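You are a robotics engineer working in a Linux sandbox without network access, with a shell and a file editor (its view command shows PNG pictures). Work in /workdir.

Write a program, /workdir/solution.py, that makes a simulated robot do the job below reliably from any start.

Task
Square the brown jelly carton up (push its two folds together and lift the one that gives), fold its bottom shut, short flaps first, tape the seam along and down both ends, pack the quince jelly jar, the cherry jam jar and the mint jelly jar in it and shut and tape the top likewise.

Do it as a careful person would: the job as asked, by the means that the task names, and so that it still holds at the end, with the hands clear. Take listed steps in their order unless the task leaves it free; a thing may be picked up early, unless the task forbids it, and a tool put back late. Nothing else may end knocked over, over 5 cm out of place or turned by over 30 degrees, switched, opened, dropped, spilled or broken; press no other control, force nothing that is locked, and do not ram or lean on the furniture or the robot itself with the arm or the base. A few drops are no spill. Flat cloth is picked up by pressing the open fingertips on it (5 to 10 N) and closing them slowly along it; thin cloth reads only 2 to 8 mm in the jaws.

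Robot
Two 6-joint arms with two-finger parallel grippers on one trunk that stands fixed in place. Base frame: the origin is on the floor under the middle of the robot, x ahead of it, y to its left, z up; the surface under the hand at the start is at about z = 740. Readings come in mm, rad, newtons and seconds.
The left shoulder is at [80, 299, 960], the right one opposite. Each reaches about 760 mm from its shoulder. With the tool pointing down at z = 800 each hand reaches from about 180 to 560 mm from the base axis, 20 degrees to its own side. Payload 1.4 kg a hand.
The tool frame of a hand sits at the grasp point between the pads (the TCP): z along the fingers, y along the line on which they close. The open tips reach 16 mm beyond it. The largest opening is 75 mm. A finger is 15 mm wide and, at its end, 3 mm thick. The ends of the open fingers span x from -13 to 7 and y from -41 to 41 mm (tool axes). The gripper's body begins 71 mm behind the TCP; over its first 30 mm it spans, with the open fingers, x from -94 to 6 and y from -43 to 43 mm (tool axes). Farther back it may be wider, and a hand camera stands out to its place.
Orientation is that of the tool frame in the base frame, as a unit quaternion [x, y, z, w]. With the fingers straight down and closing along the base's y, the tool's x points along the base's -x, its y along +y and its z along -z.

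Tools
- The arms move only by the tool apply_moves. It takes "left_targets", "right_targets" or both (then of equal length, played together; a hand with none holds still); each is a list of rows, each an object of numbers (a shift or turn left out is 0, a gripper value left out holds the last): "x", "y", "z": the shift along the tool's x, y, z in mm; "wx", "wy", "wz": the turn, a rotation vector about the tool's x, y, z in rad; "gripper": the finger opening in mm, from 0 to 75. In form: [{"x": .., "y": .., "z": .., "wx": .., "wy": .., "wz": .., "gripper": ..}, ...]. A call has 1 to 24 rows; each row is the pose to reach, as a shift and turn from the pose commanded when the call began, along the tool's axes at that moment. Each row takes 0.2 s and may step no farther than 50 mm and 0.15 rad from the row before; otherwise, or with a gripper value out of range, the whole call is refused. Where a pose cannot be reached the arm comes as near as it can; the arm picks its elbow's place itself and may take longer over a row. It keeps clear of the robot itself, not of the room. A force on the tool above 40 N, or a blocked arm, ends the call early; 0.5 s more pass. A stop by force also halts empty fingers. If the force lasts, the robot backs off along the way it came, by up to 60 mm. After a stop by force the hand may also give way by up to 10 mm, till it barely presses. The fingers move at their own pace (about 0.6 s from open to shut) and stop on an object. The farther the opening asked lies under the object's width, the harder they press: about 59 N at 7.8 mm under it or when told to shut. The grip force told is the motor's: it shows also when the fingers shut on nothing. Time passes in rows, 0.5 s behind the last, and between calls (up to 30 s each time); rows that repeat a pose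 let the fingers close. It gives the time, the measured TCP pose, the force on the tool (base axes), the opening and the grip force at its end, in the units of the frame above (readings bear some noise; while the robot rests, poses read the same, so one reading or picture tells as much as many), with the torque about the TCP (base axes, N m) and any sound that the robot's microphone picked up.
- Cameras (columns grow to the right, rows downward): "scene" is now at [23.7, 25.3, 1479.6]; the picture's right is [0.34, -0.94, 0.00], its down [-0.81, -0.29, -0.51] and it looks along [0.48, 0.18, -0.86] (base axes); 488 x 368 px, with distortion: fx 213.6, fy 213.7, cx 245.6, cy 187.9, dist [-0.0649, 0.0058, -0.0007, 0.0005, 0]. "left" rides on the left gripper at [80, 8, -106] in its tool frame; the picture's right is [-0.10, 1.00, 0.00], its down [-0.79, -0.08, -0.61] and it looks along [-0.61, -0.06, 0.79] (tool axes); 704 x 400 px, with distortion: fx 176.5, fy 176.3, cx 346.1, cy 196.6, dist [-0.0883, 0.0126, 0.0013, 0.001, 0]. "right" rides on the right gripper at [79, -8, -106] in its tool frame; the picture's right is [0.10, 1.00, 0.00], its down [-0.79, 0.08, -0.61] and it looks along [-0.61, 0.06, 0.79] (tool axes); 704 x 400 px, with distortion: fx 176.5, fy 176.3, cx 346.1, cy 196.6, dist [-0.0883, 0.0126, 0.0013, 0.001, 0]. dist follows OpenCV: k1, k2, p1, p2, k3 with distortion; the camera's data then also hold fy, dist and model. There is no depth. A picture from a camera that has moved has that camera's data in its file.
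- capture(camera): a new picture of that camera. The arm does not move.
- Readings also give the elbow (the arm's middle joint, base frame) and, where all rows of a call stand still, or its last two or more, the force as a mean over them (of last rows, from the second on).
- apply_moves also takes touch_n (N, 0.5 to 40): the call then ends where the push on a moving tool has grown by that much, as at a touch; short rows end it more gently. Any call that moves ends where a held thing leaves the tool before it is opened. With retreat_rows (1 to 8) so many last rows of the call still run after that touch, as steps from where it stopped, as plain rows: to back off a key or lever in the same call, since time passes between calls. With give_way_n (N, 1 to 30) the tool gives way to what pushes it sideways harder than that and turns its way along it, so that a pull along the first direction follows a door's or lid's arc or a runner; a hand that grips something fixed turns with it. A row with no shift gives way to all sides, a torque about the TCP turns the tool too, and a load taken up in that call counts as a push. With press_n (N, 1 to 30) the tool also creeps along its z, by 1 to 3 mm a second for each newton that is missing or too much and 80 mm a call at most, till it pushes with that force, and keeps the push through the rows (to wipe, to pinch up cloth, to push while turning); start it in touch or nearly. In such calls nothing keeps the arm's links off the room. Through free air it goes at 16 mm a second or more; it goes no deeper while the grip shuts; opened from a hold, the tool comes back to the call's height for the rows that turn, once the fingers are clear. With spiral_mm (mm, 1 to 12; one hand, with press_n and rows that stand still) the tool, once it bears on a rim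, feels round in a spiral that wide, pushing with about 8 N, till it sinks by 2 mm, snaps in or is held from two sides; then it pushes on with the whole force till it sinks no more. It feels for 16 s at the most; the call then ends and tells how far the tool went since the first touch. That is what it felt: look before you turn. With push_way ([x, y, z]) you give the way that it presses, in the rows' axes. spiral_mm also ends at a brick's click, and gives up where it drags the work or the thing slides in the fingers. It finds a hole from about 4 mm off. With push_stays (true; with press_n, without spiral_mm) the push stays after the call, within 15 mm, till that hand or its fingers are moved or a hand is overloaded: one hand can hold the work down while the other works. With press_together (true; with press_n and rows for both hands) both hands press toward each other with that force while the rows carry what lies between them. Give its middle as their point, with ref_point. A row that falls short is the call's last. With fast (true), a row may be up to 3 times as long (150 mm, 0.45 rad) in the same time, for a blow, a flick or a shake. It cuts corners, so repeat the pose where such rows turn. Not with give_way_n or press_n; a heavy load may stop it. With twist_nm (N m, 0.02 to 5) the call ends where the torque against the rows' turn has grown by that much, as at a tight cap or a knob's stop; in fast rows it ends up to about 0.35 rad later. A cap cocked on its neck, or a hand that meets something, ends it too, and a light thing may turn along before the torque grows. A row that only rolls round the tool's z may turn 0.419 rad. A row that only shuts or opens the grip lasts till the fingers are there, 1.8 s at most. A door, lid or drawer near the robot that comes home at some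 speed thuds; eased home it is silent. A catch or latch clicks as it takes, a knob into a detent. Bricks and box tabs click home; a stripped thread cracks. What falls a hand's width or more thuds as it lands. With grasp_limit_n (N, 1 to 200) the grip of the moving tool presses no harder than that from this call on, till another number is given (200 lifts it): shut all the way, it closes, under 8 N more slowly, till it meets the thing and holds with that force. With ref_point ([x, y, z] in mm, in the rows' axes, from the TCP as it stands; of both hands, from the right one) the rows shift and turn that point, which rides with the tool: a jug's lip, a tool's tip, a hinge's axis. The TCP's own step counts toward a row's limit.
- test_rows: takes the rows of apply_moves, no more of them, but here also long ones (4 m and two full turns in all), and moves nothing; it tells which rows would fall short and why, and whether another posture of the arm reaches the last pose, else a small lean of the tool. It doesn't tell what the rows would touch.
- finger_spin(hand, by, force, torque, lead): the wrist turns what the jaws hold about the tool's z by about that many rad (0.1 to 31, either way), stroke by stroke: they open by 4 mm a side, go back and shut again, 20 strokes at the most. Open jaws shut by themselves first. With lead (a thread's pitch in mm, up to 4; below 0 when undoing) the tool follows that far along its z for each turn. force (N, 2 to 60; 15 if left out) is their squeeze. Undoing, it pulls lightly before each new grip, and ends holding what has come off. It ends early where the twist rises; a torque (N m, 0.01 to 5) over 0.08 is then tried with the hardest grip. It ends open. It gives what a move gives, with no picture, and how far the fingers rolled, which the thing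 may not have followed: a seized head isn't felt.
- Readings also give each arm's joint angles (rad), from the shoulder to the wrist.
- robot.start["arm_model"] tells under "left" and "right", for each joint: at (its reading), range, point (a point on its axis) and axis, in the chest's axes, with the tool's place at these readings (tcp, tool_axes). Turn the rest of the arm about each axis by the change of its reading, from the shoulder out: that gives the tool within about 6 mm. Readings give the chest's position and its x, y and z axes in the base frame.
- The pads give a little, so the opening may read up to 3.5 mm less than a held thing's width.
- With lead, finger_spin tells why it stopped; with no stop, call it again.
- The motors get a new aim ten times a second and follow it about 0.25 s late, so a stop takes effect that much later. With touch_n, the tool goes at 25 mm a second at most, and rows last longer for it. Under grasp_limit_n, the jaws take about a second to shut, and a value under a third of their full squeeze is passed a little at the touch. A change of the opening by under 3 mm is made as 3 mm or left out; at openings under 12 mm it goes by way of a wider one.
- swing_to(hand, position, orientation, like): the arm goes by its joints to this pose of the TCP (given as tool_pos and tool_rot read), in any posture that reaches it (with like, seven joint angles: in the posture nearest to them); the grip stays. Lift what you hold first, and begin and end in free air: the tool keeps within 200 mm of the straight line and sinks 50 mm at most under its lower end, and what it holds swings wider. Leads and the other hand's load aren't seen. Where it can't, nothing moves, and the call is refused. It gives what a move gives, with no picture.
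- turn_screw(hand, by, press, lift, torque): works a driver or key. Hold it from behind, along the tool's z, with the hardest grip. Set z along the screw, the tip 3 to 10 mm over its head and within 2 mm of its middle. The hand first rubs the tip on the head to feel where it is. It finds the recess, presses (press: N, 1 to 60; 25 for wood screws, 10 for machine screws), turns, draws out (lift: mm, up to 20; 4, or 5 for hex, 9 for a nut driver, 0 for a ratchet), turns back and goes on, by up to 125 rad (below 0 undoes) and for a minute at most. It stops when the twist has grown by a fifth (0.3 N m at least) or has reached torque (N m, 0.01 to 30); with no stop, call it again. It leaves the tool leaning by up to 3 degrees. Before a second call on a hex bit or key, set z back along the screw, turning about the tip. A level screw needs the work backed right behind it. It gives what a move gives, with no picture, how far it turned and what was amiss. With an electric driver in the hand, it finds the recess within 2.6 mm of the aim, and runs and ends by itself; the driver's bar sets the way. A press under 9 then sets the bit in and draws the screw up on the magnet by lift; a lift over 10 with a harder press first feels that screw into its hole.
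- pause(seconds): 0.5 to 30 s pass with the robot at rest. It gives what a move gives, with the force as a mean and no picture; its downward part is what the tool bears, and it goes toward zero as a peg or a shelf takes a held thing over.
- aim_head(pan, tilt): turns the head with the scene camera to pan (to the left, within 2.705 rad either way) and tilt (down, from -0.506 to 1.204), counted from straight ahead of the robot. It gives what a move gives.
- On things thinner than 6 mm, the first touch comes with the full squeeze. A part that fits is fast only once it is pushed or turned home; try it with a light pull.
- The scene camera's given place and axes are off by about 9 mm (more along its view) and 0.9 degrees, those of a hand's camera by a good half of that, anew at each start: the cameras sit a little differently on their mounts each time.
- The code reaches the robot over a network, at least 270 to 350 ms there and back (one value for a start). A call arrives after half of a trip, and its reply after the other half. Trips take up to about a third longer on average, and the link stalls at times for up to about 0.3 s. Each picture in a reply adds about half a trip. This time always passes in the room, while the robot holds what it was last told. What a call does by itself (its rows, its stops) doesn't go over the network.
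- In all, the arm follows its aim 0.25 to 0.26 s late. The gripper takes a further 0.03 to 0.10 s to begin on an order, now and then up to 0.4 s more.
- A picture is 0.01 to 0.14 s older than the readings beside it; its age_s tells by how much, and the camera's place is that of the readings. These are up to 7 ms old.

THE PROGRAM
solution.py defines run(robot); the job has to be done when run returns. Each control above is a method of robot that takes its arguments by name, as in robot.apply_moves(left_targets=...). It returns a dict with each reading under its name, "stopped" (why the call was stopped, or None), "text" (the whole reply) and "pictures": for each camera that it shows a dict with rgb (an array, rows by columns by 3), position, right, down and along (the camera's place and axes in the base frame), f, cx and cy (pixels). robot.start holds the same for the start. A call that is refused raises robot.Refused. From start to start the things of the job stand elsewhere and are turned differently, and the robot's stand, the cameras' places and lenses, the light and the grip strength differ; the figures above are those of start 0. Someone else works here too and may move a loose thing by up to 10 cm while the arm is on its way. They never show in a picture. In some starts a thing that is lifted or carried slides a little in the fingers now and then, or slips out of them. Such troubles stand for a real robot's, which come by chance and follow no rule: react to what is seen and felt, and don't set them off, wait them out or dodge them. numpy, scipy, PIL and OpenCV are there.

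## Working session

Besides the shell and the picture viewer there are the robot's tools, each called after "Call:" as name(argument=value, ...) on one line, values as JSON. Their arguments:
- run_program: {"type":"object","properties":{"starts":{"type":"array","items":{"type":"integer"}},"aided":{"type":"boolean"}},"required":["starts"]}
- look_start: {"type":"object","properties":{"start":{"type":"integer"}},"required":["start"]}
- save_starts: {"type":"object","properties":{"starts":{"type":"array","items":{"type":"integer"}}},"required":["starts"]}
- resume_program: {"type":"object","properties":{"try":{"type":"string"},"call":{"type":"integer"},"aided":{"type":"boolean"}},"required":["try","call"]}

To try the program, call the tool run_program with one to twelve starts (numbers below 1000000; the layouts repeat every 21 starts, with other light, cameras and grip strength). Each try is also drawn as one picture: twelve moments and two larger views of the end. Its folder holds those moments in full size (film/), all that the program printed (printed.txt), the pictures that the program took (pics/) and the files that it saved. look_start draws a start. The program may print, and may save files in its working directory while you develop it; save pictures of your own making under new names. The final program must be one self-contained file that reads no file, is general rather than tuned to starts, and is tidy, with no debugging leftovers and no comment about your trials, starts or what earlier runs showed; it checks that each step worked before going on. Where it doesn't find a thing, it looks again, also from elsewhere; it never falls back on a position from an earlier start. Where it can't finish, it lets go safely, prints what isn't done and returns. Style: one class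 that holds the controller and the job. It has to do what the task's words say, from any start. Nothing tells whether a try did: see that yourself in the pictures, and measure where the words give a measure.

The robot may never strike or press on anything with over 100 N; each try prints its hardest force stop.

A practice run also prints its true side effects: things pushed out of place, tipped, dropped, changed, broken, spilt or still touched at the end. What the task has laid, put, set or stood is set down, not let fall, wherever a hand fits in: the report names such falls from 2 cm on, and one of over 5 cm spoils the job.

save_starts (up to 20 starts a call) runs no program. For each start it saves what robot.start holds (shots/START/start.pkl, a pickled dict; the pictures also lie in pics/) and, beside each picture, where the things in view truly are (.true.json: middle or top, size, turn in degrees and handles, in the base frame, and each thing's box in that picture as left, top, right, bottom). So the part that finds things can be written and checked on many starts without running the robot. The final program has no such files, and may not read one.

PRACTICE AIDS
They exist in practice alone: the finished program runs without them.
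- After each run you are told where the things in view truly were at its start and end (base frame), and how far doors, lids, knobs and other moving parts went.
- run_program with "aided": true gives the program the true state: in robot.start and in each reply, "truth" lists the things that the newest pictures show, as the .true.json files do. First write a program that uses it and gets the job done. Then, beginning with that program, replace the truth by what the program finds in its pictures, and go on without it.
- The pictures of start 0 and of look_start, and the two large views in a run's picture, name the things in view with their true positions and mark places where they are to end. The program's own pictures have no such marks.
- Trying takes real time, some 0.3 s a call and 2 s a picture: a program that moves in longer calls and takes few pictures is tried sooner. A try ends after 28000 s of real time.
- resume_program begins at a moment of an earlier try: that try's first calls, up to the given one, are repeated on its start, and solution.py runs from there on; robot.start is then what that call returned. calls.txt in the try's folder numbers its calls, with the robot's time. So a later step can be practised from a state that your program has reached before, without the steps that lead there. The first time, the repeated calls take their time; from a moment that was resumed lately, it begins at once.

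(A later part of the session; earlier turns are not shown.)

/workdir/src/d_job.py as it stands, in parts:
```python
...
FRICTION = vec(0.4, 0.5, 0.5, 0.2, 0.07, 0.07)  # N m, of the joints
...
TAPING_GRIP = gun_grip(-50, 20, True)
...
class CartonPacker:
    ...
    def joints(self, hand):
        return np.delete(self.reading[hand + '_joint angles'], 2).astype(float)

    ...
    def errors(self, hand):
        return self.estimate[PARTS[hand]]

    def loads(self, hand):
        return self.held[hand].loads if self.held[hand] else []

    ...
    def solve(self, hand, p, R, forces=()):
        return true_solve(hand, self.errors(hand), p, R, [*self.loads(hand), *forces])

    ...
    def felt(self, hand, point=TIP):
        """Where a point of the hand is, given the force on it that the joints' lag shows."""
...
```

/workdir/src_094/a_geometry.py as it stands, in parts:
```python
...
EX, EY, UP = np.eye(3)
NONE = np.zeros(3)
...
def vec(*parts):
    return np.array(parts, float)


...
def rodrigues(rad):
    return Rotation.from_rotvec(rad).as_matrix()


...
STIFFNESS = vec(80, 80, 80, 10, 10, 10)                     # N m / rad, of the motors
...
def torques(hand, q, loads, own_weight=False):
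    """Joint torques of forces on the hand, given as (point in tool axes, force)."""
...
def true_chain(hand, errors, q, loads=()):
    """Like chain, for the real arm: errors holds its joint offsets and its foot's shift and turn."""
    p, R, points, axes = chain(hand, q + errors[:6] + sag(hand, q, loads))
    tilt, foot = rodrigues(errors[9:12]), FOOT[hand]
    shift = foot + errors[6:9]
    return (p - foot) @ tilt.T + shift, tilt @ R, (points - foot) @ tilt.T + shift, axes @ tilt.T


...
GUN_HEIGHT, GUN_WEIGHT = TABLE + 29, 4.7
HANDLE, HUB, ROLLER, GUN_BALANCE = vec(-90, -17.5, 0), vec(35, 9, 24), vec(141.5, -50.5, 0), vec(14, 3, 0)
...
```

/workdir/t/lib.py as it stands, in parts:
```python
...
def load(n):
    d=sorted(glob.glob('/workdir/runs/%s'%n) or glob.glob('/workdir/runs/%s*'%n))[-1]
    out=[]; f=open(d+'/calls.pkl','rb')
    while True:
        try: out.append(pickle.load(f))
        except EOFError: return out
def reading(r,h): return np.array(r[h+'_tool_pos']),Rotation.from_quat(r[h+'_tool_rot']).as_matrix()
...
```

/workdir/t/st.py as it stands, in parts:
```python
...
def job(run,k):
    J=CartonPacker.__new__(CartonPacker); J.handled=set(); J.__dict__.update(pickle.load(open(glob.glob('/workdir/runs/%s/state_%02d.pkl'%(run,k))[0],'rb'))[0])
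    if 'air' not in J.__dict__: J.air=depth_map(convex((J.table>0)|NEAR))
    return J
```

```bash
cd /workdir; python3 - <<'E'
import cv2,numpy as np
rows=[]
for d,n in (('095',362),('096',363)):
    d='/workdir/runs/%s_start191/pics/'%d
    a=cv2.resize(cv2.imread(d+'%d_scene.png'%n)[90:240,170:320],(400,400),interpolation=cv2.INTER_CUBIC)
    b=cv2.resize(cv2.imread(d+'%d_right.png'%(n+1))[0:200,250:450],(400,400),interpolation=cv2.INTER_CUBIC)
    c=cv2.imread(d+'%d_left.png'%(n+2))
    rows.append(np.hstack([a,b,c]))
cv2.imwrite('/workdir/tmp/m.png',np.vstack(rows))
E
grep -n "ROLLER\|HANDLE\|^GUN" src/a_geometry.py src/c_ways.py | head; sed -n '/def fold_long_flaps/,/# ---.*gun/p' src/e_steps.py
```

```text
src/a_geometry.py:278:GUN_HEIGHT, GUN_WEIGHT = TABLE + 29, 4.7
src/a_geometry.py:279:HANDLE, HUB, ROLLER, GUN_BALANCE = vec(-90, -17.5, 0), vec(35, 9, 24), vec(141.5, -50.5, 0), vec(14, 3, 0)
src/a_geometry.py:281:GUN_BALLS = vec(*[(35 + 26 * cos(a), 9 + 26 * sin(a), 0, 30) for a in range(0, 360, 60)], (100, -25, 0, 30),
src/c_ways.py:70:    return Way(vec(place, HANDLE[1], -5), frame(lean(EX, slope), -EY if camera_ahead else EY), 60)
    def fold_long_flaps(self):
        """Folds both long flaps. The left hand then spreads its fingers over the two, and the right one is free."""
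        left, right = map(self.long_flap, HANDS)
        if self.packed and right.start < 15:
            self.fold_in_turn(left, right)
        else:
            self.approach({flap.hand: self.on_flap(flap, flap.start, 40) for flap in (left, right)})
            self.fold_long([left, right])
        tip = self.felt('left')

        def spread(opening, roll, force, shared=0, slope=50):
            R = turn(left.toward, roll) @ leaning(left.toward, slope)
            way = fingertip(tip - opening / 2 * R[:, 1], R, opening, -force * UP)
            return way._replace(point=TIP + opening / 2 * (1 - shared) * EY)

        self.follow('left', *[spread(opening, -15, 9) for opening in (0, 12, 24, 36, 48, 56, 56)], spread(56, -6, 9),
                    spread(56, 0, 9), spread(56, 0, 12, 0.7))
        at = self.felt('right')
        self.follow('right', *[fingertip(at - out * right.inward + up * UP, leaning(right.toward, 52))
                               for out, up in ((0, 0), (20, 25), (130, 100))])
        self.follow('left', spread(56, 0, 13, 1, 40), spread(56, 0, 18, 1, 28))
        self.estimate[CARTON[UPPER_FLAPS]] = 90
        if self.read_flaps((0, 2), 30, 100).min() < 62:
            raise RuntimeError('a long flap springs back')
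        self.estimate[CARTON[UPPER_FLAPS]] = 90

    # ------------------------------------------------------------ taping

    def carrying_room(self, start, end, skip='all'):
        return self.room('right', [ways for _, _, ways in gun_carries(start, end)], skip).max()

    def fetch_gun(self, goal=None):
        """Slides the gun to where it is better to carry from, pinching the end of its handle askew if need be."""
        (at, axes), end_of_handle, plans = self.gun, BUTT + vec(11, 0, 5), []
        inward = heading(bearing(FOOT['right'] - at - axes @ BUTT))
        for shift, by in product((0, 40, 80, 120), range(-45, 46, 15)):
            pose = at + shift * inward, turn(UP, by) @ axes
            centres = gun_balls(*pose)[:, :3]
            gaps = np.minimum(ball_distance(self.things('gun'), centres), panel_distance(self.panels(), centres) + 5)
            cost = shift / 10 + abs(by) / 5 + 2 * max(30 - gaps.min(), 0)
            cost += 20 * max(40 - self.on_map(self.table, pose[0]), 0)
            cost -= 2 * min(self.carrying_room(pose, goal or pose, 'gun' if goal else 'all'), 30)
            for slope, skew in product((0, 30, 45, 55), range(-40, 41, 10)):
                grip = Way(at + axes @ end_of_handle, leaning(turn(UP, skew) @ axes[:, 0], slope), 75)
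                end = Way(pose[0] + pose[1] @ end_of_handle, leaning(pose[1][:, 0], slope), 75)
                plans.append(('right', cost + abs(skew) / 4, [grip, end, *run_up(grip), *run_up(end)]))
        if failure(self.best, plans, 'gun'):
            return self.swivel_gun(inward)
        grip, end = self.best(plans, 'gun')[1][:2]
        self.travel('right', run_up(grip)[0])
        self.close_on('right', grip, 15)
        self.follow('right', end._replace(grip=0), step=12)
        self.follow('right', end, end, *run_up(end)[::-1], step=15, grasp_limit_n=200)

    def swivel_gun(self, inward):
        """Turns the gun's handle toward the robot under one fingertip, which reaches farther than a pinch."""
        at, axes = self.gun
        tip, plans = at + axes @ (BUTT + vec(7, 0, 12)), []
        stroke = np.clip(130 * axes[:, 1] @ inward, -55, 55) * axes[:, 1] + 20 * inward - 10 * UP
        for slope, side in product((30, 45, 56, 60, 64), (1, -1)):
            way = fingertip(tip, edgewise(turn(UP, -14 * side) @ -inward, slope, side * EY), 0, -4.5 * UP)
            plans.append(('right', 1.5 * slope, [way, way._replace(p=way.p + stroke), backed(way, 25, 15)]))
        way, end, above = self.best(plans, 'gun')[1]
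        self.travel('right', above)
        self.follow('right', backed(way, 10), backed(way, 0), way, step=6)
        self.follow('right', dragging(way, end), end, backed(end, 0), backed(end, 45), step=10)

    def push_gun(self, shift):
        """Pushes the gun at the end of its handle, and toward its point of balance so that it keeps its heading."""
        at, axes = self.gun
        butt, line, plans = at + axes @ BUTT, axes @ unit(GUN_BALANCE - BUTT), []
        for slope, skew, share in product((40, 50, 58), range(-50, 41, 10), (1, 0.7, 0.45)):
            way = fingertip(butt - 20 * line, leaning(turn(UP, skew) @ line, slope), 12)
            end = fingertip(butt + share * min(shift @ line, 65) * line, way.R, 12, 2 * line)
            ways = [backed(way, 45, 10), way, end, backed(end, 0, 25), backed(end, 45, 40)]
            plans.append(('right', abs(skew) / 2 - 60 * share, ways))
        ways = self.best(plans, 'gun')[1]
        self.travel('right', ways[0])
        self.follow('right', ways[1], step=15)
        self.settle('right')
        self.follow('right', *ways[2:], step=10)

    def choose_gun_stand(self):
        """Finds a pose for the gun, out of the way of the work, from which it can be taken with the grip for taping."""
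        for _ in range(5):
            self.find_gun()
            if self.carrying_room(self.gun, self.gun) > 10:
                break
            self.fetch_gun()
        else:
            raise RuntimeError('the tape gun does not come nearer')
        spots = GRID[::2, ::2][((self.free > 55) & (norm((GRID - FOOT['right'])[..., :2]) < 600))[::2, ::2]]
        poses = [(level(spot, GUN_HEIGHT), turn(UP, yaw)) for spot in spots for yaw in range(0, 76, 15)]
        balls = np.array([gun_balls(*pose)[:, :3] for pose in poses])
        costs = 2 * np.maximum(self.in_the_way(balls).max(1), 0)
        costs += np.maximum(35 - self.on_map(self.table, balls), 0).mean(1)
        costs += 200 * (panel_distance(carton_panels('lying', self.flat_site()), balls - 25 * UP).min(1) < 40)
        costs += 20 * self.on_map(self.hidden, balls).mean(1) + [0.1 * norm(at - self.gun[0]) for at, _ in poses]
        cheap = np.argsort(costs)[:1500]
        grips = [[on_gun(poses[k][0] + off * EX, poses[k][1], TAPING_GRIP) for off in (0, 18)] for k in cheap]
        rooms = self.room('right', [[grip, farther, *run_up(grip), *run_up(farther)] for grip, farther in grips], 'all')
        cheap = cheap[np.argsort(costs[cheap] - 2 * np.minimum(rooms, 22) + 1e3 * (rooms < 5))][:np.sum(rooms >= 5)]
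        home = self.home_pose()
        for k in cheap[:300]:
            if all(self.carrying_room(pose, poses[k]) > 10 for pose in (self.gun, home)):
                grip, carry = on_gun(*poses[k], TAPING_GRIP), self.best(gun_carries(self.gun, poses[k]), 'all')[1]
                joints = [self.solve('right', way.p, way.R)[0] for way in (grip, *run_up(grip), *carry)]
                hands = [np.column_stack(self.balls('right', q, grip.grip)) for q in joints]
                self.gun_stand, self.gun_room = poses[k], np.concatenate([gun_balls(*poses[k]), *hands])
                return
        raise RuntimeError('there is no place for the tape gun')

    def take_gun(self, grip):
        """Looks at the gun again from above the grip, and picks it up."""
        self.travel('right', run_up(on_gun(*self.gun, grip))[0])
        handle = self.gun[0] + self.gun[1] @ HANDLE
        for camera in ('right', 'scene'):
            gun = find_gun(self.look(camera), handle, 90)
            if gun and norm(gun[0] - self.gun[0]) < 25:
                self.gun = gun
                break
        else:
            if self.tries < 2:      # later, the hand may just be hiding it
                raise RuntimeError('the tape gun is not where it was')
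        at, axes = self.gun
        self.pick('right', on_gun(at, axes, grip), 200, 22, gun_balls(at, axes), GUN_WEIGHT, at + axes @ GUN_BALANCE)

    def carry_gun(self, goal):
        for _ in range(5):
            self.find_gun()
            at, axes = self.gun
            if norm(at - goal[0]) < 25 and angle_between(axes, goal[1]) < 0.2:
                return
            if self.carrying_room(self.gun, goal, 'gun') < min(self.carrying_room(goal, goal, 'gun') - 5, 0):
                self.fetch_gun(goal)
                continue
            start, end = self.best(gun_carries(self.gun, goal), 'gun')[1][:2]
            self.take_gun(start._replace(p=(start.p - at) @ axes, R=axes.T @ start.R))
            self.put_gun(end, goal)
        raise RuntimeError('the tape gun does not stay where it is laid')

    def home_pose(self, start=None):
        """Where the gun lay at first; a little turned and back along its handle, if the hand doesn't reach that far."""
        at, axes = self.gun_home
        poses = [(at - back * R[:, 0], R) for back in (0, 15, 30, 60, 90, 120)
                 for R in [turn(UP, by) @ axes for by in (0, -10, 10, -19, 19)]]
        return max(poses, key=lambda pose: min(self.carrying_room(start or pose, pose), 15) - norm(pose[0] - at) / 15)

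    def return_gun(self):
        if not self.gun_home:
            return
        self.find_gun()
        if self.carrying_room(self.gun, self.gun) > 0:
            self.carry_gun(self.home_pose(self.gun))
        for _ in range(5):
            if norm(self.gun_home[0] - self.gun[0]) < 36:
                return
            self.push_gun(self.gun_home[0] - self.gun[0])
            self.find_gun()
        raise RuntimeError('the tape gun does not go back to its place')

    def put_gun(self, way, pose):
        self.gun = None
        try:
            self.put('right', way)
        finally:
            self.gun = pose
        self.park('right')

    def seal(self, x):
        """Shuts the long flaps and tapes them."""
        self.take_stock()
        self.carry_gun(self.gun_stand)
        if self.tries:
            self.read_flaps((0, 2), 0, 90)
        self.drag(x, 6, 153, 14 if self.carton[8] < 20 else 18)
        try:
            self.fold_long_flaps()
            self.tape()
        except RuntimeError:
            self.estimate[CARTON[[8, 10]]] = np.minimum(self.carton[[8, 10]], 45)
            raise
        self.check_tape()

    def tape(self):
        """Takes the gun and tapes up the far end, along the seam and down the near end."""
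        middle, d, i = self.carton_frame()
        top, drift = middle + 52 * UP, np.zeros(3)
        lever = (ROLLER - TAPING_GRIP.p) @ TAPING_GRIP.R    # from the TCP to the roller

        def place(along, up):
            return top + along * d + up * UP + np.interp(along, [104, 116], [0, 5]) * i

        def roll(along, up, tilt, ahead=0, down=0):
            R = rolling_axes(d, tilt) @ TAPING_GRIP.R
            return Way(place(along, up) + drift - R @ lever, R, None, ahead * d - down * UP, lever)

        def run(rows, steer=False):
            for group in [[row] for row in rows] if steer else [rows]:
                self.follow('right', *[roll(*row) for row in group], step=5, swing=0.06)
                if steer:
                    lag = place(*group[0][:2]) - self.felt('right', lever)
                    drift[:] += 0.6 * np.clip(lag - (lag @ d) * d * bool(group[0][3]), -10, 10)

        def beside(up, force=NONE):
            return fingertip(top + (2.5 + up) * UP - 52 * i + 20 * d, leaning(heading(-105), 45), 0, force)

        self.take_gun(TAPING_GRIP)
        origin, self.gun = self.gun, None
        try:
            self.travel('right', roll(-176, -45, -2))
            shift = self.gun_shift()
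            lever = lever + (shift[0] - 1.5) * TAPING_GRIP.R[0]
            # The tape catches only near the middle of the wall; it is then heard to come off the roll.
            for aside in (-1 - 1.4 * shift[2], -8, 16):
                top, self.heard = top + aside * i, ''
                self.follow('right', roll(-158, -LEG, -6), step=12)
                run(TO_WALL, True)
                run(FIRST_END)
                if 'rip' in self.heard:
                    break
                run([(-155, 15, 0)])
            else:
                raise RuntimeError('the tape does not catch')
            for more in (0, 8, 16):
                run([(-128, 19 + more, 0), (more - 92, 19 + more, 2),
                     *[(more - 92, 13, 2, 0, down) for down in (1, 5)], SEAM[0]])
                if (place(*SEAM[0][:2]) - self.felt('right', lever)) @ d < 22:
                    break
                run([(-130, 0, 0)])
            else:
                raise RuntimeError('the roller does not get over the edge')
            held = self.goal['left']
            self.follow('left', backed(held, 0), backed(held, 25), beside(25), beside(2), beside(0, -18 * UP), step=12)
            run(SEAM[1:])
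            run(OVER_EDGE, True)
            self.follow('left', beside(0, 3 * d - 19 * UP))
            self.heard = ''
            run(LAST_END)
            for tilt in (34, 28, 22):
                if tilt > 30 or 'snap' not in self.heard:
                    run([(125, -LEG, tilt, -5, 0)])
            run([(150, -LEG, 30), (170, 12 - LEG, 30)])
            self.follow('left', beside(0), beside(45))
            self.park('left')
        except RuntimeError:
            self.gun = origin
            raise
        self.put_gun(on_gun(*self.gun_stand, TAPING_GRIP), self.gun_stand)

    def gun_shift(self):
        """How the gun sits in the fingers; the roller is off by more than the hub, being farther from them."""
        view = self.look('right')
        p, R = true_chain('right', self.errors('right'), view.q, view.loads)[:2]
        axes = R @ TAPING_GRIP.R.T
        shift = hub_shift(view, p - axes @ TAPING_GRIP.p, axes)
        if norm((shift - 1.5 * EX) / (12, 9, 9)) > 1.3 + 0.5 * self.tries:   # what stays on a new grip is no slide
            raise RuntimeError('the tape gun has slid in the fingers')
        return shift

    def check_tape(self):
        """Looks whether the tape lies along the seam and down both ends."""
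        self.locate()
        middle, d, i = self.carton_frame()
        top = middle + 53 * UP
        shares = [taped(self.look('scene'), top, d, i, (-100, 100))]
        for hand in HANDS:
            edge = top + 113 * SIDE[hand] * d
            ways = (way for within in (55, 60, 70)
                    for way in self.viewpoints(hand, edge - 25 * UP, 1, -SIDE[hand] * d, within))
            if way := next(ways, None):
                self.travel(hand, way)
                shares.append(taped(self.look(hand), edge, -UP, i, (10, 32)))
            self.park()
        if np.any(np.array(shares) < 0.7):
            raise RuntimeError('the tape does not hold')

    # ------------------------------------------------------------ the whole job

    def steps(self):
        return [('find the carton', self.find_flat_carton), ('calibrate', self.calibrate),
                ('find the jars and the tape gun', self.survey),
                ('find a place for the tape gun', self.choose_gun_stand),
                ('make room', self.slide), ('lay the tape gun ready', lambda: self.carry_gun(self.gun_stand)),
                ('calibrate there', self.calibrate),
                ('square the carton up', self.square_up), ('turn it bottom up', self.stand_up),
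                ("fold the bottom's short flaps", self.fold_short_flaps), ('shut and tape the bottom', self.seal, 424),
                ('turn the carton upright', self.turn_upright),
                *[(f'pack the {name} jar', self.pack, name) for name in SLOTS],
                ("fold the top's short flaps", self.fold_short_flaps), ('shut and tape the top', self.seal, 444),
                ('put the tape gun back', self.return_gun),
                ('take the hands clear', self.park)]

    def attempt(self, step, *arguments):
        """Tries a step a few times, and tells what went wrong last if it never works."""
        for self.tries in range(TRIES):
            trouble = failure(step, *arguments)
            if not trouble or all(failure(self.withdraw) for _ in range(TRIES)):
                break
        return trouble

    def work(self):
        """Does the steps in their order; after one that fails for good, only those that tidy up."""
        undone, steps = [], self.steps()
        for words, *step in steps:
            if undone and (words, *step) not in steps[-2:]:
                undone.append(words)
            elif trouble := self.attempt(*step):
                undone.append(f'{words} ({trouble})')
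        if undone:
            print('Not done:', '; '.join(undone))


def run(robot):
    CartonPacker(robot).work()
```

View /workdir/tmp/m.png

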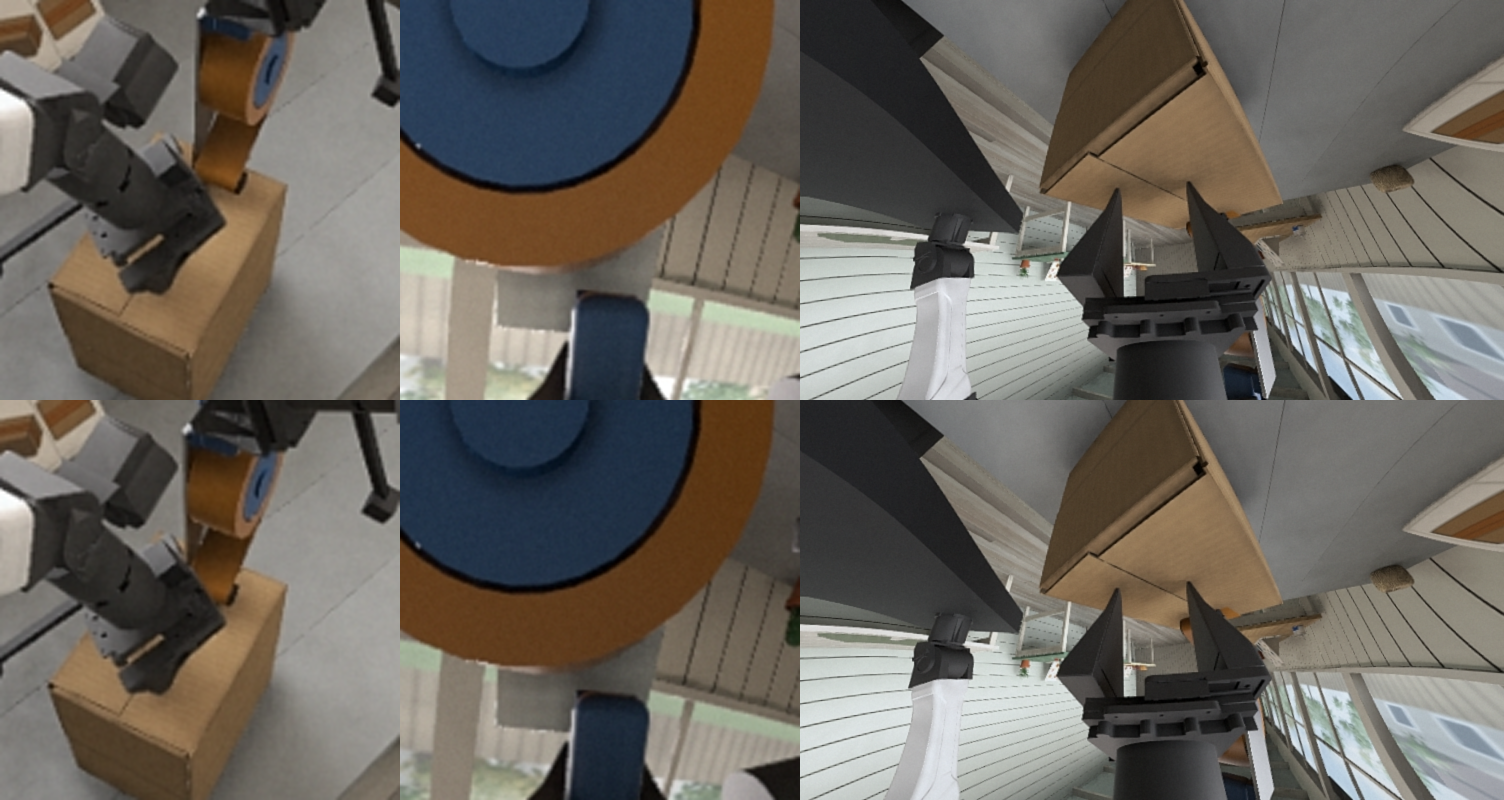

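```bash
cd /workdir; cat > solution.py <<'E'
def run(robot):
    r = robot.start
    print([l for l in r['text'].split('\n') if l.startswith(('right', 'heard', 'left_ft'))])
    for c in ('scene', 'right', 'left'):
        r = robot.capture(camera=c)
    print([t for t in r.get('truth', []) if 'gun' in t['name']])
E
```

```text
(no output)
```

Call:
resume_program(try="094_start191", call=320, aided=true)

```text
start 191: the program ran to its end; ended at 638 s after 3 calls; force stops 0; side effects: jelly carton back bottom is still touched; porch tape gun is still touched; picture: runs/097_start191/film.png
truly, at the start (base frame, mm): quince jelly jar middle [328.0, 112.0, 776.0], turned 173.0 degrees; brown jelly carton inside top [431.0, 179.0, 818.0], turned -62.0 degrees; cherry jam jar middle [430.0, 440.0, 776.0], turned 23.0 degrees; mint jelly jar middle [641.0, -50.0, 776.0], turned -101.0 degrees; brown jelly carton left bottom flap middle [379.0, 192.0, 748.0], turned to 0.0 degrees (shut 90.0, open 0.0); brown jelly carton front bottom flap middle [392.0, 159.0, 742.0], turned to 0.0 degrees (shut 90.0, open 0.0); brown jelly carton left wall middle [455.0, 231.0, 748.0], turned to 2.0 degrees (shut 90.0, open 0.0); brown jelly carton back bottom flap middle [462.0, 26.0, 751.0], turned to 0.0 degrees (shut 90.0, open 0.0); brown jelly carton left top flap middle [530.0, 270.0, 748.0], turned to 0.0 degrees (shut 90.0, open 0.0); brown jelly carton front top flap middle [550.0, 241.0, 742.0], turned to 0.0 degrees (shut 90.0, open 0.0); brown jelly carton back wall middle [540.0, 67.0, 751.0], turned to 178.0 degrees (shut 90.0, open 0.0); brown jelly carton back top flap middle [619.0, 108.0, 751.0], turned to 0.0 degrees (shut 90.0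, open 0.0)
truly, at the end (base frame, mm): brown jelly carton middle [397.0, -33.0, 866.0], turned -26.0 degrees; quince jelly jar middle [322.0, 567.0, 776.0], turned -107.0 degrees; brown jelly carton inside top [430.0, 36.0, 911.0], turned -26.0 degrees; cherry jam jar middle [240.0, 487.0, 776.0], turned 68.0 degrees; mint jelly jar middle [433.0, 544.0, 776.0], turned -35.0 degrees; brown jelly carton back bottom flap middle [453.0, 68.0, 917.0], turned to 90.4 degrees (shut 90.0, open 0.0); brown jelly carton back wall middle [469.0, 102.0, 866.0], turned to 92.6 degrees (shut 90.0, open 0.0); blue tape gun middle [280.0, 94.0, 1062.0], turned -26.0 degrees; brown jelly carton left bottom flap middle [366.0, 65.0, 912.0], turned to 91.0 degrees (shut 90.0, open 0.0); brown jelly carton front bottom flap middle [413.0, 1.0, 917.0], turned to 90.3 degrees (shut 90.0, open 0.0); brown jelly carton left wall middle [332.0, 83.0, 866.0], turned to 87.4 degrees (shut 90.0, open 0.0); brown jelly carton back top flap middle [469.0, 102.0, 778.0], turned to 0.2 degrees (shut 90.0, open 0.0); brown jelly carton left top flap middle [332.0, 83.0, 781.0], turned to 0.0 degrees (shut 90.0, open 0.0); brown jelly carton front top flap middle [397.0, -33.0, 778.0], turned to 1.0 degrees (shut 90.0, open 0.0)
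truly, parts that move: brown jelly carton left bottom flap turns from 90 (shut) to 0 (open) degrees: 0 at the start, 0 to 91 on the way, 91 at the end; brown jelly carton front bottom flap turns from 90 (shut) to 0 (open) degrees: 0 at the start, 0 to 90.3 on the way, 90.3 at the end; brown jelly carton left wall turns from 90 (shut) to 0 (open) degrees: 2 at the start, 2 to 87.4 on the way, 87.4 at the end; brown jelly carton back bottom flap turns from 90 (shut) to 0 (open) degrees: 0 at the start, 0 to 90.4 on the way, 90.4 at the end; brown jelly carton left top flap turns from 90 (shut) to 0 (open) degrees: 0 at the start, 0 to 0 on the way, 0 at the end; brown jelly carton front top flap turns from 90 (shut) to 0 (open) degrees: 0 at the start, 0 to 1.1 on the way, 1 at the end; brown jelly carton back wall turns from 90 (shut) to 0 (open) degrees: 178 at the start, 92.6 to 178 on the way, 92.6 at the end; brown jelly carton back top flap turns from 90 (shut) to 0 (open) degrees: 0 at the start, 0 to 0.3 on the way, 0.2 at the end
['left_ft_force: [-0.9, 0.0, 19.7]', 'right_tool_pos: [224.5, 125.3, 1100.6]', 'right_tool_rot: [-0.554, 0.533, 0.02, 0.639]', 'right_ft_force: [0.5, -1.5, 1.2]', 'right_moment: [-0.15, -0.24, 0.02]', 'right_grip_width: 21.7', 'right_finger_force: 51.6', 'right_joint angles: [1.463, -0.037, 0.0, 2.028, -0.197, 2.185, -0.642]', 'right_elbow: [60.9, -289.9, 1223.9]', "right joints allow a turn about the tool's z of: [2.618, -1.396]"]
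[{'name': 'blue tape gun', 'centre': [280.0, 94.0, 1062.0], 'size': [307.0, 125.0, 58.0], 'yaw': -26.0, 'tilt': 90, 'foot_top_z': [913.0, 1210.0], 'handles': [[207.0, 130.0, 1110.0]]}]
```

```bash
cd /workdir; ./build.sh final; python3 - <<'E'
import cv2,numpy as np,glob
F=sorted(glob.glob('/workdir/runs/097_start191/pics/*.png'))
a=cv2.resize(cv2.imread(F[0])[90:240,150:300],(400,400),interpolation=cv2.INTER_CUBIC)
cv2.imwrite('/workdir/tmp/m.png',np.hstack([a,cv2.imread(F[2])]))
E
grep -n "^LOWER\|^UPPER\|^STIFF" src/a_geometry.py
```

```text
2194 solution.py
105:LOWER = vec(-2.583, -1.536, 0.035, -1.536, 0.035, -2.059)
106:UPPER = vec(3.019, 2.059, 3.054, 1.536, 3.107, 2.059)
107:UPPER_ARM, FOREARM, CRANK, WRIST = 264.0, np.hypot(245, 60), np.arctan2(60, 245), 74.0
108:STIFFNESS = vec(80, 80, 80, 10, 10, 10)                     # N m / rad, of the motors
```

View /workdir/tmp/m.png

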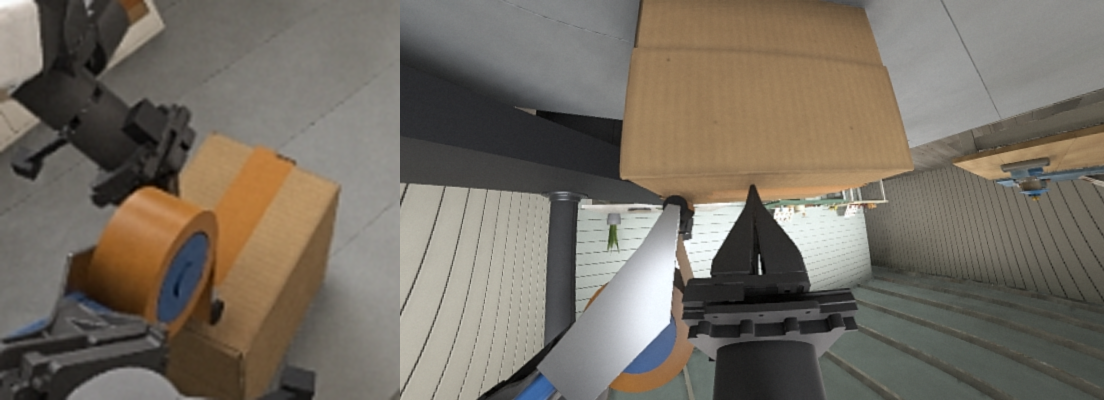

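```bash
cd /workdir; cat t/st.py; cat dev/hook.py | head -120; grep -n "felt" runs/089_start150/log.txt | head -5
```

```text
import sys,types,pickle,glob
exec(''.join(open('/workdir/src/%s.py'%f).read() for f in 'a_geometry b_vision c_ways d_job e_steps'.split()))
sys.modules['waymod']=types.ModuleType('waymod'); sys.modules['waymod'].Way=Way
np.set_printoptions(precision=1,suppress=True,linewidth=190)
def job(run,k):
    J=CartonPacker.__new__(CartonPacker); J.handled=set(); J.__dict__.update(pickle.load(open(glob.glob('/workdir/runs/%s/state_%02d.pkl'%(run,k))[0],'rb'))[0])
    if 'air' not in J.__dict__: J.air=depth_map(convex((J.table>0)|NEAR))
    return J


import pickle, glob, os, traceback, time, json
import sys, types
sys.modules['waymod'] = types.ModuleType('waymod'); sys.modules['waymod'].Way = Way; Way.__module__ = 'waymod'
np.set_printoptions(precision=1, suppress=True, linewidth=200)
START = int(os.getcwd().split('start')[-1].split('_')[0]) if 'start' in os.getcwd() else -1


class Rec:
    def __init__(s, robot):
        s._r = robot; s.start = robot.start; s.Refused = robot.Refused; s._f = open('calls.pkl', 'wb'); s.n = 0; s.truth = robot.start.get('truth', [])
        s._dump('start', {}, robot.start)
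    def _dump(s, name, kw, r):
        pickle.dump((name, kw, r), s._f); s._f.flush()
    def __getattr__(s, name):
        def f(**kw):
            try: r = getattr(s._r, name)(**kw)
            except s.Refused as e:
                LOG('REFUSED', name, str(e)[:300]); raise
            s.n += 1; s._dump(name, kw, r)
            if 'truth' in r: s.truth = r['truth']
            extra = [l for l in r['text'].split('\n') if not l.startswith(('left_', 'right_', 'chest', 'head', 'clock', 'stops so far')) and 'joints allow' not in l and l.strip() and l.replace('rip', '').strip(', ') != 'heard:']
            if name != 'capture' and (extra or r.get('stopped')): LOG('   !! #%d' % s.n, name, str(r.get('stopped'))[:200], [e[:220] for e in extra])
            return r
        return f


LOGF = None; SEEN = {}
def LOG(*a): print(*a, file=LOGF, flush=True)


def true_state(things, psi_hint=None):
    T = {t['name'].replace('brown jelly carton ', ''): t for t in things}
    a = [T[k]['now'] if k != 'back wall' else 180 - T[k]['now'] for k in ('left wall', 'right wall', 'back wall') if k in T]
    deg = a[0] if a else 90; e = vec(cos(deg), 0, sin(deg)); mid = {'front': -75 * e, 'right': 110 * EX, 'back': 75 * e, 'left': -110 * EX}; A = []; B = []; fl = []
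    for k, m in mid.items():
        h = 50.5 if k in ('front', 'back') else 46.75
        if k + ' wall' in T: A.append(m * 1.015); B.append(T[k + ' wall']['centre'])
        for e2, sg in (('bottom', -1), ('top', 1)):
            n = '%s %s flap' % (k, e2)
            if n in T: A.append(m + sg * h * EY); B.append(T[n]['pivot']); fl.append('%s%s=%d' % (k[0], e2[0], T[n]['now']))
    if 'brown jelly carton' in T: A.append(mid['front']); B.append(T['brown jelly carton']['centre'])
    if len(A) < 3: return None
    A = np.array(A); B = np.array(B, float); R = Rotation.align_vectors(B - B.mean(0), A - A.mean(0))[0].as_matrix(); o = B.mean(0) - R @ A.mean(0)
    psi = bearing(R[:, 0]) if abs(R[2, 0]) < .9 else bearing(R[:, 1]) - 90
    if psi_hint is not None: psi = psi_hint + wrap(psi - psi_hint, 180)
    return o, psi, deg, np.degrees(np.arccos(np.abs(R[2]).max())), ' '.join(f for f in fl if not f.endswith('=0'))


def logging(f):
    def g(*a):
        r = f(*a); LOG('  ' + f.__name__, r); return r
    return g


taped, hub_shift = logging(taped), logging(hub_shift)


class Dev(CartonPacker):
    heard = ""
    verbose = False
    def tr(self):
        t = true_state(self.robot.truth, self.carton[2])
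        return 'true %s %.1f open %.0f tilt %.0f %s' % t if t else ''
    def tthings(self):
        return ' '.join('%s%s%s' % (t['name'].split()[0][:4], np.array(t['centre']).astype(int), ('t%d' % t['tilt'] if t.get('tilt') else '') + ('y%d' % t['yaw'] if 'gun' in t['name'] else '')) for t in self.robot.truth if 'jar' in t['name'] or 'gun' in t['name'])
    def once(self, text, key, value):
        old = SEEN.get(key); SEEN[key] = value
        if old is None or len(old) != len(value) or len(value) and np.abs(old - value).max() > 3: LOG('  #%d' % self.robot.n, text)
    def measure(self, view):
        f = super().measure(view)
        self.once('measure %s %.2f %s %s | %s' % (view.name, f[0], f[1], f[2][:4], self.tr()), 'm', np.r_[f[2][:4], 25 * f[0]]); return f
    def pop_open(self):
        fit = self.fit
        def logged(*a):
            f = fit(*a); LOG('  fit %.2f' % f[0], f[2][:4]); return f
        self.fit = logged
        try: super().pop_open()
        finally: del self.fit
    def count_as_packed(self, *a):
        r = super().count_as_packed(*a); LOG('  packed', r, self.packed, self.tthings()); return r
    def read_flaps(self, *a):
        f = super().read_flaps(*a); LOG('  flaps', f, self.tr()); return f
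    def find_jars(self):
        super().find_jars(); self.once('jars ' + ' '.join('%s%s' % (k[:4], v[:2]) for k, v in self.jars.items()) + ' | ' + self.tthings(), 'j', np.ravel(list(self.jars.values())))
    def find_fallen_jar(self, views, standing):
        f = super().find_fallen_jar(views, standing)
        if f: LOG('  #%d fallen' % self.robot.n, len(views), len(standing), f.at, '%.0f' % bearing(f.axis), f.sure, '|', self.tthings())
        return f
    def find_gun(self):
        super().find_gun(); self.once('gun %s %.0f %.0f | %s' % (self.gun[0].round(-0), bearing(self.gun[1][:, 0]), self.gun[1][2, 2], self.tthings().split('] ')[-1]), 'g', self.gun[0])
    def pick(self, hand, way, *a):
        LOG('  #%d pick' % self.robot.n, hand, way.p, 'z', way.R[:, 2].round(2).tolist(), '|', self.tthings())
        super().pick(hand, way, *a); LOG('    width', self.opening(hand))
    def release(self, hand, way):
        LOG('  #%d release' % self.robot.n, hand, way.p, 'width', self.opening(hand)); super().release(hand, way)
    def route(self, hand, start, end, opening):
        t = time.process_time(); r = super().route(hand, start, end, opening)
        if len(r) > 2 or time.process_time() - t > 1: LOG('  route', hand, len(r), '%.1fs' % (time.process_time() - t), chain(hand, end)[0])
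        return r
    def aim(self, hand, q, forces=()):
        m = np.minimum(q - LOWER, UPPER - q)
        if m.min() < self.worst[0]: self.worst = (m.min(), hand, m.argmin(), chain(hand, q)[0])
        return super().aim(hand, q, forces)
    def play(self, tracks, **o):
        if self.worst[0] < 0: LOG('  LIMIT %.2f' % self.worst[0], *self.worst[1:])
        self.worst = (9,)
        super().play(tracks, **o)
        if self.verbose: LOG('    #%d' % self.robot.n, *['%s %s lag %s' % (h[0], self.goal[h].p.round(), (self.felt(h) - self.goal[h].p - self.goal[h].R @ TIP).round()) for h in tracks], self.tr())
    def withdraw(self):
        try: super().withdraw()
        except Exception as e:
            LOG('WITHDRAW FAILED', e); raise
    def survey(self):
        super().survey(); LOG('  site', self.site)
        cv2.imwrite('map.png', np.dstack([np.minimum(self.table, 255), np.minimum(self.free * 2, 255), 255 * (self.table > 0)]).astype(np.uint8)[::-1, ::-1])
    def work(self, first=0, last=99):
        self.worst = (9,); self.first = first; self.last = last; self.index = first - 1
        for words, *step in self.steps():
```

```bash
cd /workdir; cat > tmp/s1.py <<'E'
exec(open('/workdir/t/lib.py').read())
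exec(open('/workdir/t/st.py').read())
import re
def commands(D):
    """commanded tool pose of the right hand after each call"""
    out=[]; p,R=reading(D[0][2],'right')
    for name,kw,r in D:
        if name=='swing_to' and kw['hand']=='right': p,R=np.array(kw['position']),Rotation.from_quat(kw['orientation']).as_matrix()
        if name=='apply_moves' and 'right_targets' in kw:
            t=kw['right_targets'][-1]; p,R=p+R@[t['x'],t['y'],t['z']],R@rodrigues(vec(t['wx'],t['wy'],t['wz']))
        if name=='apply_moves' and (r['stopped'] or 'out of reach' in r['text']): p,R=reading(r,'right')
        out.append((p,R))
    return out
first=True
for d in sorted(glob.glob('/workdir/runs/08[89]*')):
    run=d.split('/')[-1]
    try: D=load(run); J=job(run,10)
    except Exception as e: continue
    C=commands(D); lever=(ROLLER-TAPING_GRIP.p)@TAPING_GRIP.R
    J.held['right']=SimpleNamespace(loads=[((GUN_BALANCE-TAPING_GRIP.p)@TAPING_GRIP.R,-GUN_WEIGHT*UP)],balls=())
    n=[len(kw.get('right_targets',[])) if name=='apply_moves' else 0 for name,kw,r in D]
    for k in range(len(D)-4):
        if n[k:k+3]==[20,20,20] and n[k+3]>0 and n[k-1]==0 and D[k-1][0]=='apply_moves' and 15<D[k][2]['right_grip_width']<26 and 'rip' in (D[k][2].get('heard') or ''):
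            s=''
            for m in (k-3,k,k+1,k+2,k+3):
                J.reading=D[m][2]; J.command['right']=solve('right',*C[m])[0]
                q=J.joints('right'); loads=J.loads('right')
                torque=STIFFNESS*(q-J.command['right'])-torques('right',q,loads)
                slopes=np.array([torques('right',q,[(lever,axis)])/FRICTION for axis in np.eye(3)])
                force=np.linalg.lstsq(slopes.T,torque/FRICTION,rcond=None)[0]
                z=J.felt('right',lever)[2]; top=919 if z>890 else 845
                s+='| z %5.1f f %4.1f '%(z-top-13,force[2])
                if first:
                    def at(F):
                        qq=J.command['right']+torques('right',q,[*loads,(lever,F)])/STIFFNESS
                        p,R=true_chain('right',J.errors('right'),qq,[*loads,(lever,F)])[:2]; return p+R@lever
                    print('compliance',at(UP)-at(NONE),'friction N',1/np.abs(slopes[2]))
            first=False
            print(run[4:],top,s)
E
python3 tmp/s1.py
```

```text
compliance [7.2 4.2 7.4] friction N [ inf  1.   1.2  1.1  2.2 27. ]
compliance [8.7 6.2 9. ] friction N [ inf  1.1  1.1  0.9 18.8  1.5]
compliance [6.6 6.4 9.3] friction N [inf 1.2 1.1 1.  1.8 0.7]
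compliance [3.7 2.7 7.7] friction N [inf 1.4 1.3 1.6 1.1 0.5]
compliance [2.8 0.8 7.5] friction N [inf 1.4 1.4 1.9 1.1 0.4]
start136 919 | z   0.4 f  4.6 | z   1.1 f  4.9 | z   0.8 f  5.1 | z   1.0 f  5.5 | z   6.3 f  0.2 
start136 845 | z  -2.1 f  4.6 | z  -1.0 f  5.6 | z  -1.7 f  5.8 | z   0.2 f  5.0 | z   3.6 f -0.4 
start138 919 | z  -1.1 f  4.4 | z  -1.6 f  4.3 | z  -1.1 f  4.5 | z  -2.2 f  5.1 | z   5.4 f  0.5 
start138 845 | z  -1.0 f  4.2 | z  -1.1 f  4.3 | z  -1.1 f  5.0 | z  -1.7 f  4.9 | z   4.6 f  0.6 
start139 919 | z  -2.9 f  3.8 | z  -2.3 f  4.1 | z  -1.3 f  5.3 | z  -2.0 f  4.7 | z   9.0 f  0.7 
start139 845 | z  -3.5 f  3.8 | z  -3.9 f  3.8 | z  -2.2 f  5.7 | z  -3.0 f  4.2 | z   4.5 f -0.3 
start140 919 | z  -1.6 f  4.4 | z  -3.4 f  4.5 | z  -3.2 f  4.9 | z  -4.8 f  4.3 | z   7.2 f  0.2 
start140 845 | z  -2.3 f  4.2 | z  -3.5 f  4.4 | z  -4.9 f  3.9 | z  -4.4 f  4.7 | z   7.3 f  0.2 
start141 919 | z  -0.4 f  4.6 | z  -0.6 f  4.6 | z   0.1 f  4.9 | z   0.4 f  4.9 | z   6.6 f  0.1 
start141 845 | z  -0.7 f  4.8 | z  -0.8 f  4.8 | z   0.2 f  4.3 | z   0.4 f  5.0 | z   6.5 f  0.2 
start142 919 | z  -1.9 f  4.7 | z  -1.4 f  4.8 | z  -1.0 f  4.5 | z  -1.4 f  5.2 | z   5.7 f  0.4 
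start142 845 | z   3.3 f  5.6 | z   3.3 f  6.0 | z   3.5 f  6.3 | z   2.1 f  5.5 | z   5.7 f  0.4 
start143 919 | z  -1.2 f  4.4 | z  -1.8 f  4.4 | z  -0.4 f  5.0 | z  -0.9 f  5.1 | z   5.7 f -0.0 
start143 845 | z  -0.3 f  4.4 | z  -0.8 f  4.1 | z   0.4 f  4.9 | z  -0.5 f  4.4 | z   5.1 f -0.2 
start144 919 | z   3.1 f  4.8 | z   1.9 f  4.5 | z   1.7 f  4.6 | z  -0.4 f  4.8 | z   6.0 f -0.3 
start144 845 | z  -5.1 f  4.1 | z  -5.7 f  3.7 | z  -6.1 f  4.3 | z  -5.1 f  4.4 | z   2.0 f  0.1 
start145 919 | z   0.2 f  5.3 | z  -0.5 f  5.0 | z  -1.1 f  4.8 | z  -1.8 f  4.9 | z   1.9 f -0.5 
start145 845 | z  -0.9 f  4.9 | z  -1.5 f  4.5 | z  -2.3 f  4.6 | z  -2.3 f  4.6 | z   6.0 f  0.8 
start146 919 | z  -1.7 f  4.4 | z  -2.5 f  4.2 | z  -2.3 f  4.8 | z  -1.3 f  4.8 | z   5.7 f  0.8 
start146 845 | z  -1.4 f  4.9 | z  -1.1 f  4.5 | z  -1.3 f  5.6 | z  -1.8 f  5.1 | z   4.5 f  0.3 
start147 919 | z   2.2 f  4.9 | z   1.9 f  4.7 | z   0.7 f  5.2 | z   1.0 f  5.5 | z   5.2 f -0.1 
start147 845 | z   3.6 f  5.3 | z   1.7 f  4.8 | z   1.5 f  4.6 | z   0.9 f  4.9 | z   5.6 f  0.4 
start149 919 | z  -2.7 f  4.4 | z  -1.5 f  4.4 | z  -1.1 f  5.1 | z  -1.5 f  4.5 | z   4.1 f -0.1 
start150 919 | z  -1.2 f  4.4 | z  -1.3 f  4.4 | z  -1.3 f  4.8 | z  -1.8 f  4.6 | z   4.1 f -0.1 
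start150 845 | z   4.5 f  4.2 | z   3.7 f  4.4 | z   1.9 f  4.3 | z   1.0 f  4.9 | z   8.0 f -0.2 
start151 919 | z  -1.9 f  4.5 | z  -1.4 f  4.4 | z  -1.3 f  5.0 | z  -1.5 f  4.8 | z   4.7 f -0.0 
start151 845 | z  -1.2 f  4.3 | z  -1.2 f  4.4 | z   0.2 f  5.3 | z   0.1 f  4.9 | z   2.5 f -0.1 
start152 919 | z  -2.6 f  4.5 | z  -4.0 f  4.1 | z  -4.3 f  4.4 | z  -5.7 f  4.5 | z   4.3 f  0.4 
start152 845 | z  -1.0 f  4.3 | z  -1.5 f  4.2 | z  -1.9 f  4.1 | z  -3.4 f  4.3 | z   5.5 f  0.1 
start153 919 | z   0.2 f  4.6 | z   0.6 f  4.7 | z  -0.1 f  4.9 | z  -0.8 f  5.2 | z   6.8 f  0.4 
start153 845 | z  -0.7 f  4.7 | z  -1.8 f  4.1 | z  -1.7 f  4.7 | z  -1.2 f  5.0 | z   5.0 f  0.0 
start154 919 | z  -0.4 f  4.8 | z   0.4 f  4.9 | z  -0.3 f  5.2 | z  -1.1 f  5.2 | z   5.8 f  0.5 
start154 845 | z  -2.2 f  4.1 | z  -1.8 f  4.3 | z  -1.9 f  5.3 | z  -2.0 f  4.2 | z   5.0 f  0.1 
start155 919 | z  -2.3 f  4.4 | z  -2.1 f  4.8 | z  -2.7 f  4.3 | z  -1.1 f  5.0 | z   6.1 f  0.4 
start155 845 | z  -1.6 f  4.1 | z  -1.2 f  4.9 | z  -1.9 f  5.8 | z  -1.7 f  5.3 | z   5.7 f  0.7 
start157 919 | z   2.4 f  4.2 | z   4.0 f  5.0 | z   3.0 f  4.8 | z   2.9 f  5.0 | z  11.5 f  0.5 
start157 845 | z  -1.5 f  4.1 | z  -0.7 f  4.6 | z  -0.4 f  5.7 | z   0.6 f  4.9 | z   7.0 f  0.1 
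start158 919 | z  -2.9 f  3.9 | z  -2.9 f  3.8 | z  -2.8 f  4.2 | z  -2.3 f  4.8 | z   4.9 f -0.1 
start158 845 | z  -3.4 f  3.5 | z  -3.1 f  3.5 | z  -3.1 f  3.5 | z  -3.2 f  4.6 | z   5.5 f -0.1 
start159 919 | z  -1.6 f  4.0 | z  -0.8 f  4.2 | z  -1.0 f  4.3 | z  -0.6 f  4.6 | z   6.9 f -0.2 
start159 845 | z  -4.2 f  3.7 | z  -3.3 f  3.4 | z  -2.3 f  4.1 | z  -1.9 f  3.7 | z   4.2 f -1.0 
start170 919 | z  -1.1 f  4.8 | z  -1.4 f  4.5 | z  -0.6 f  4.9 | z  -0.7 f  5.0 | z   4.2 f -0.2 
start170 845 | z  -1.3 f  4.0 | z   0.0 f  3.9 | z  -0.5 f  4.2 | z   0.0 f  4.3 | z   3.8 f -0.8 /workdir/tmp/s1.py:37: RuntimeWarning: divide by zero encountered in divide
  print('compliance',at(UP)-at(NONE),'friction N',1/np.abs(slopes[2]))
```

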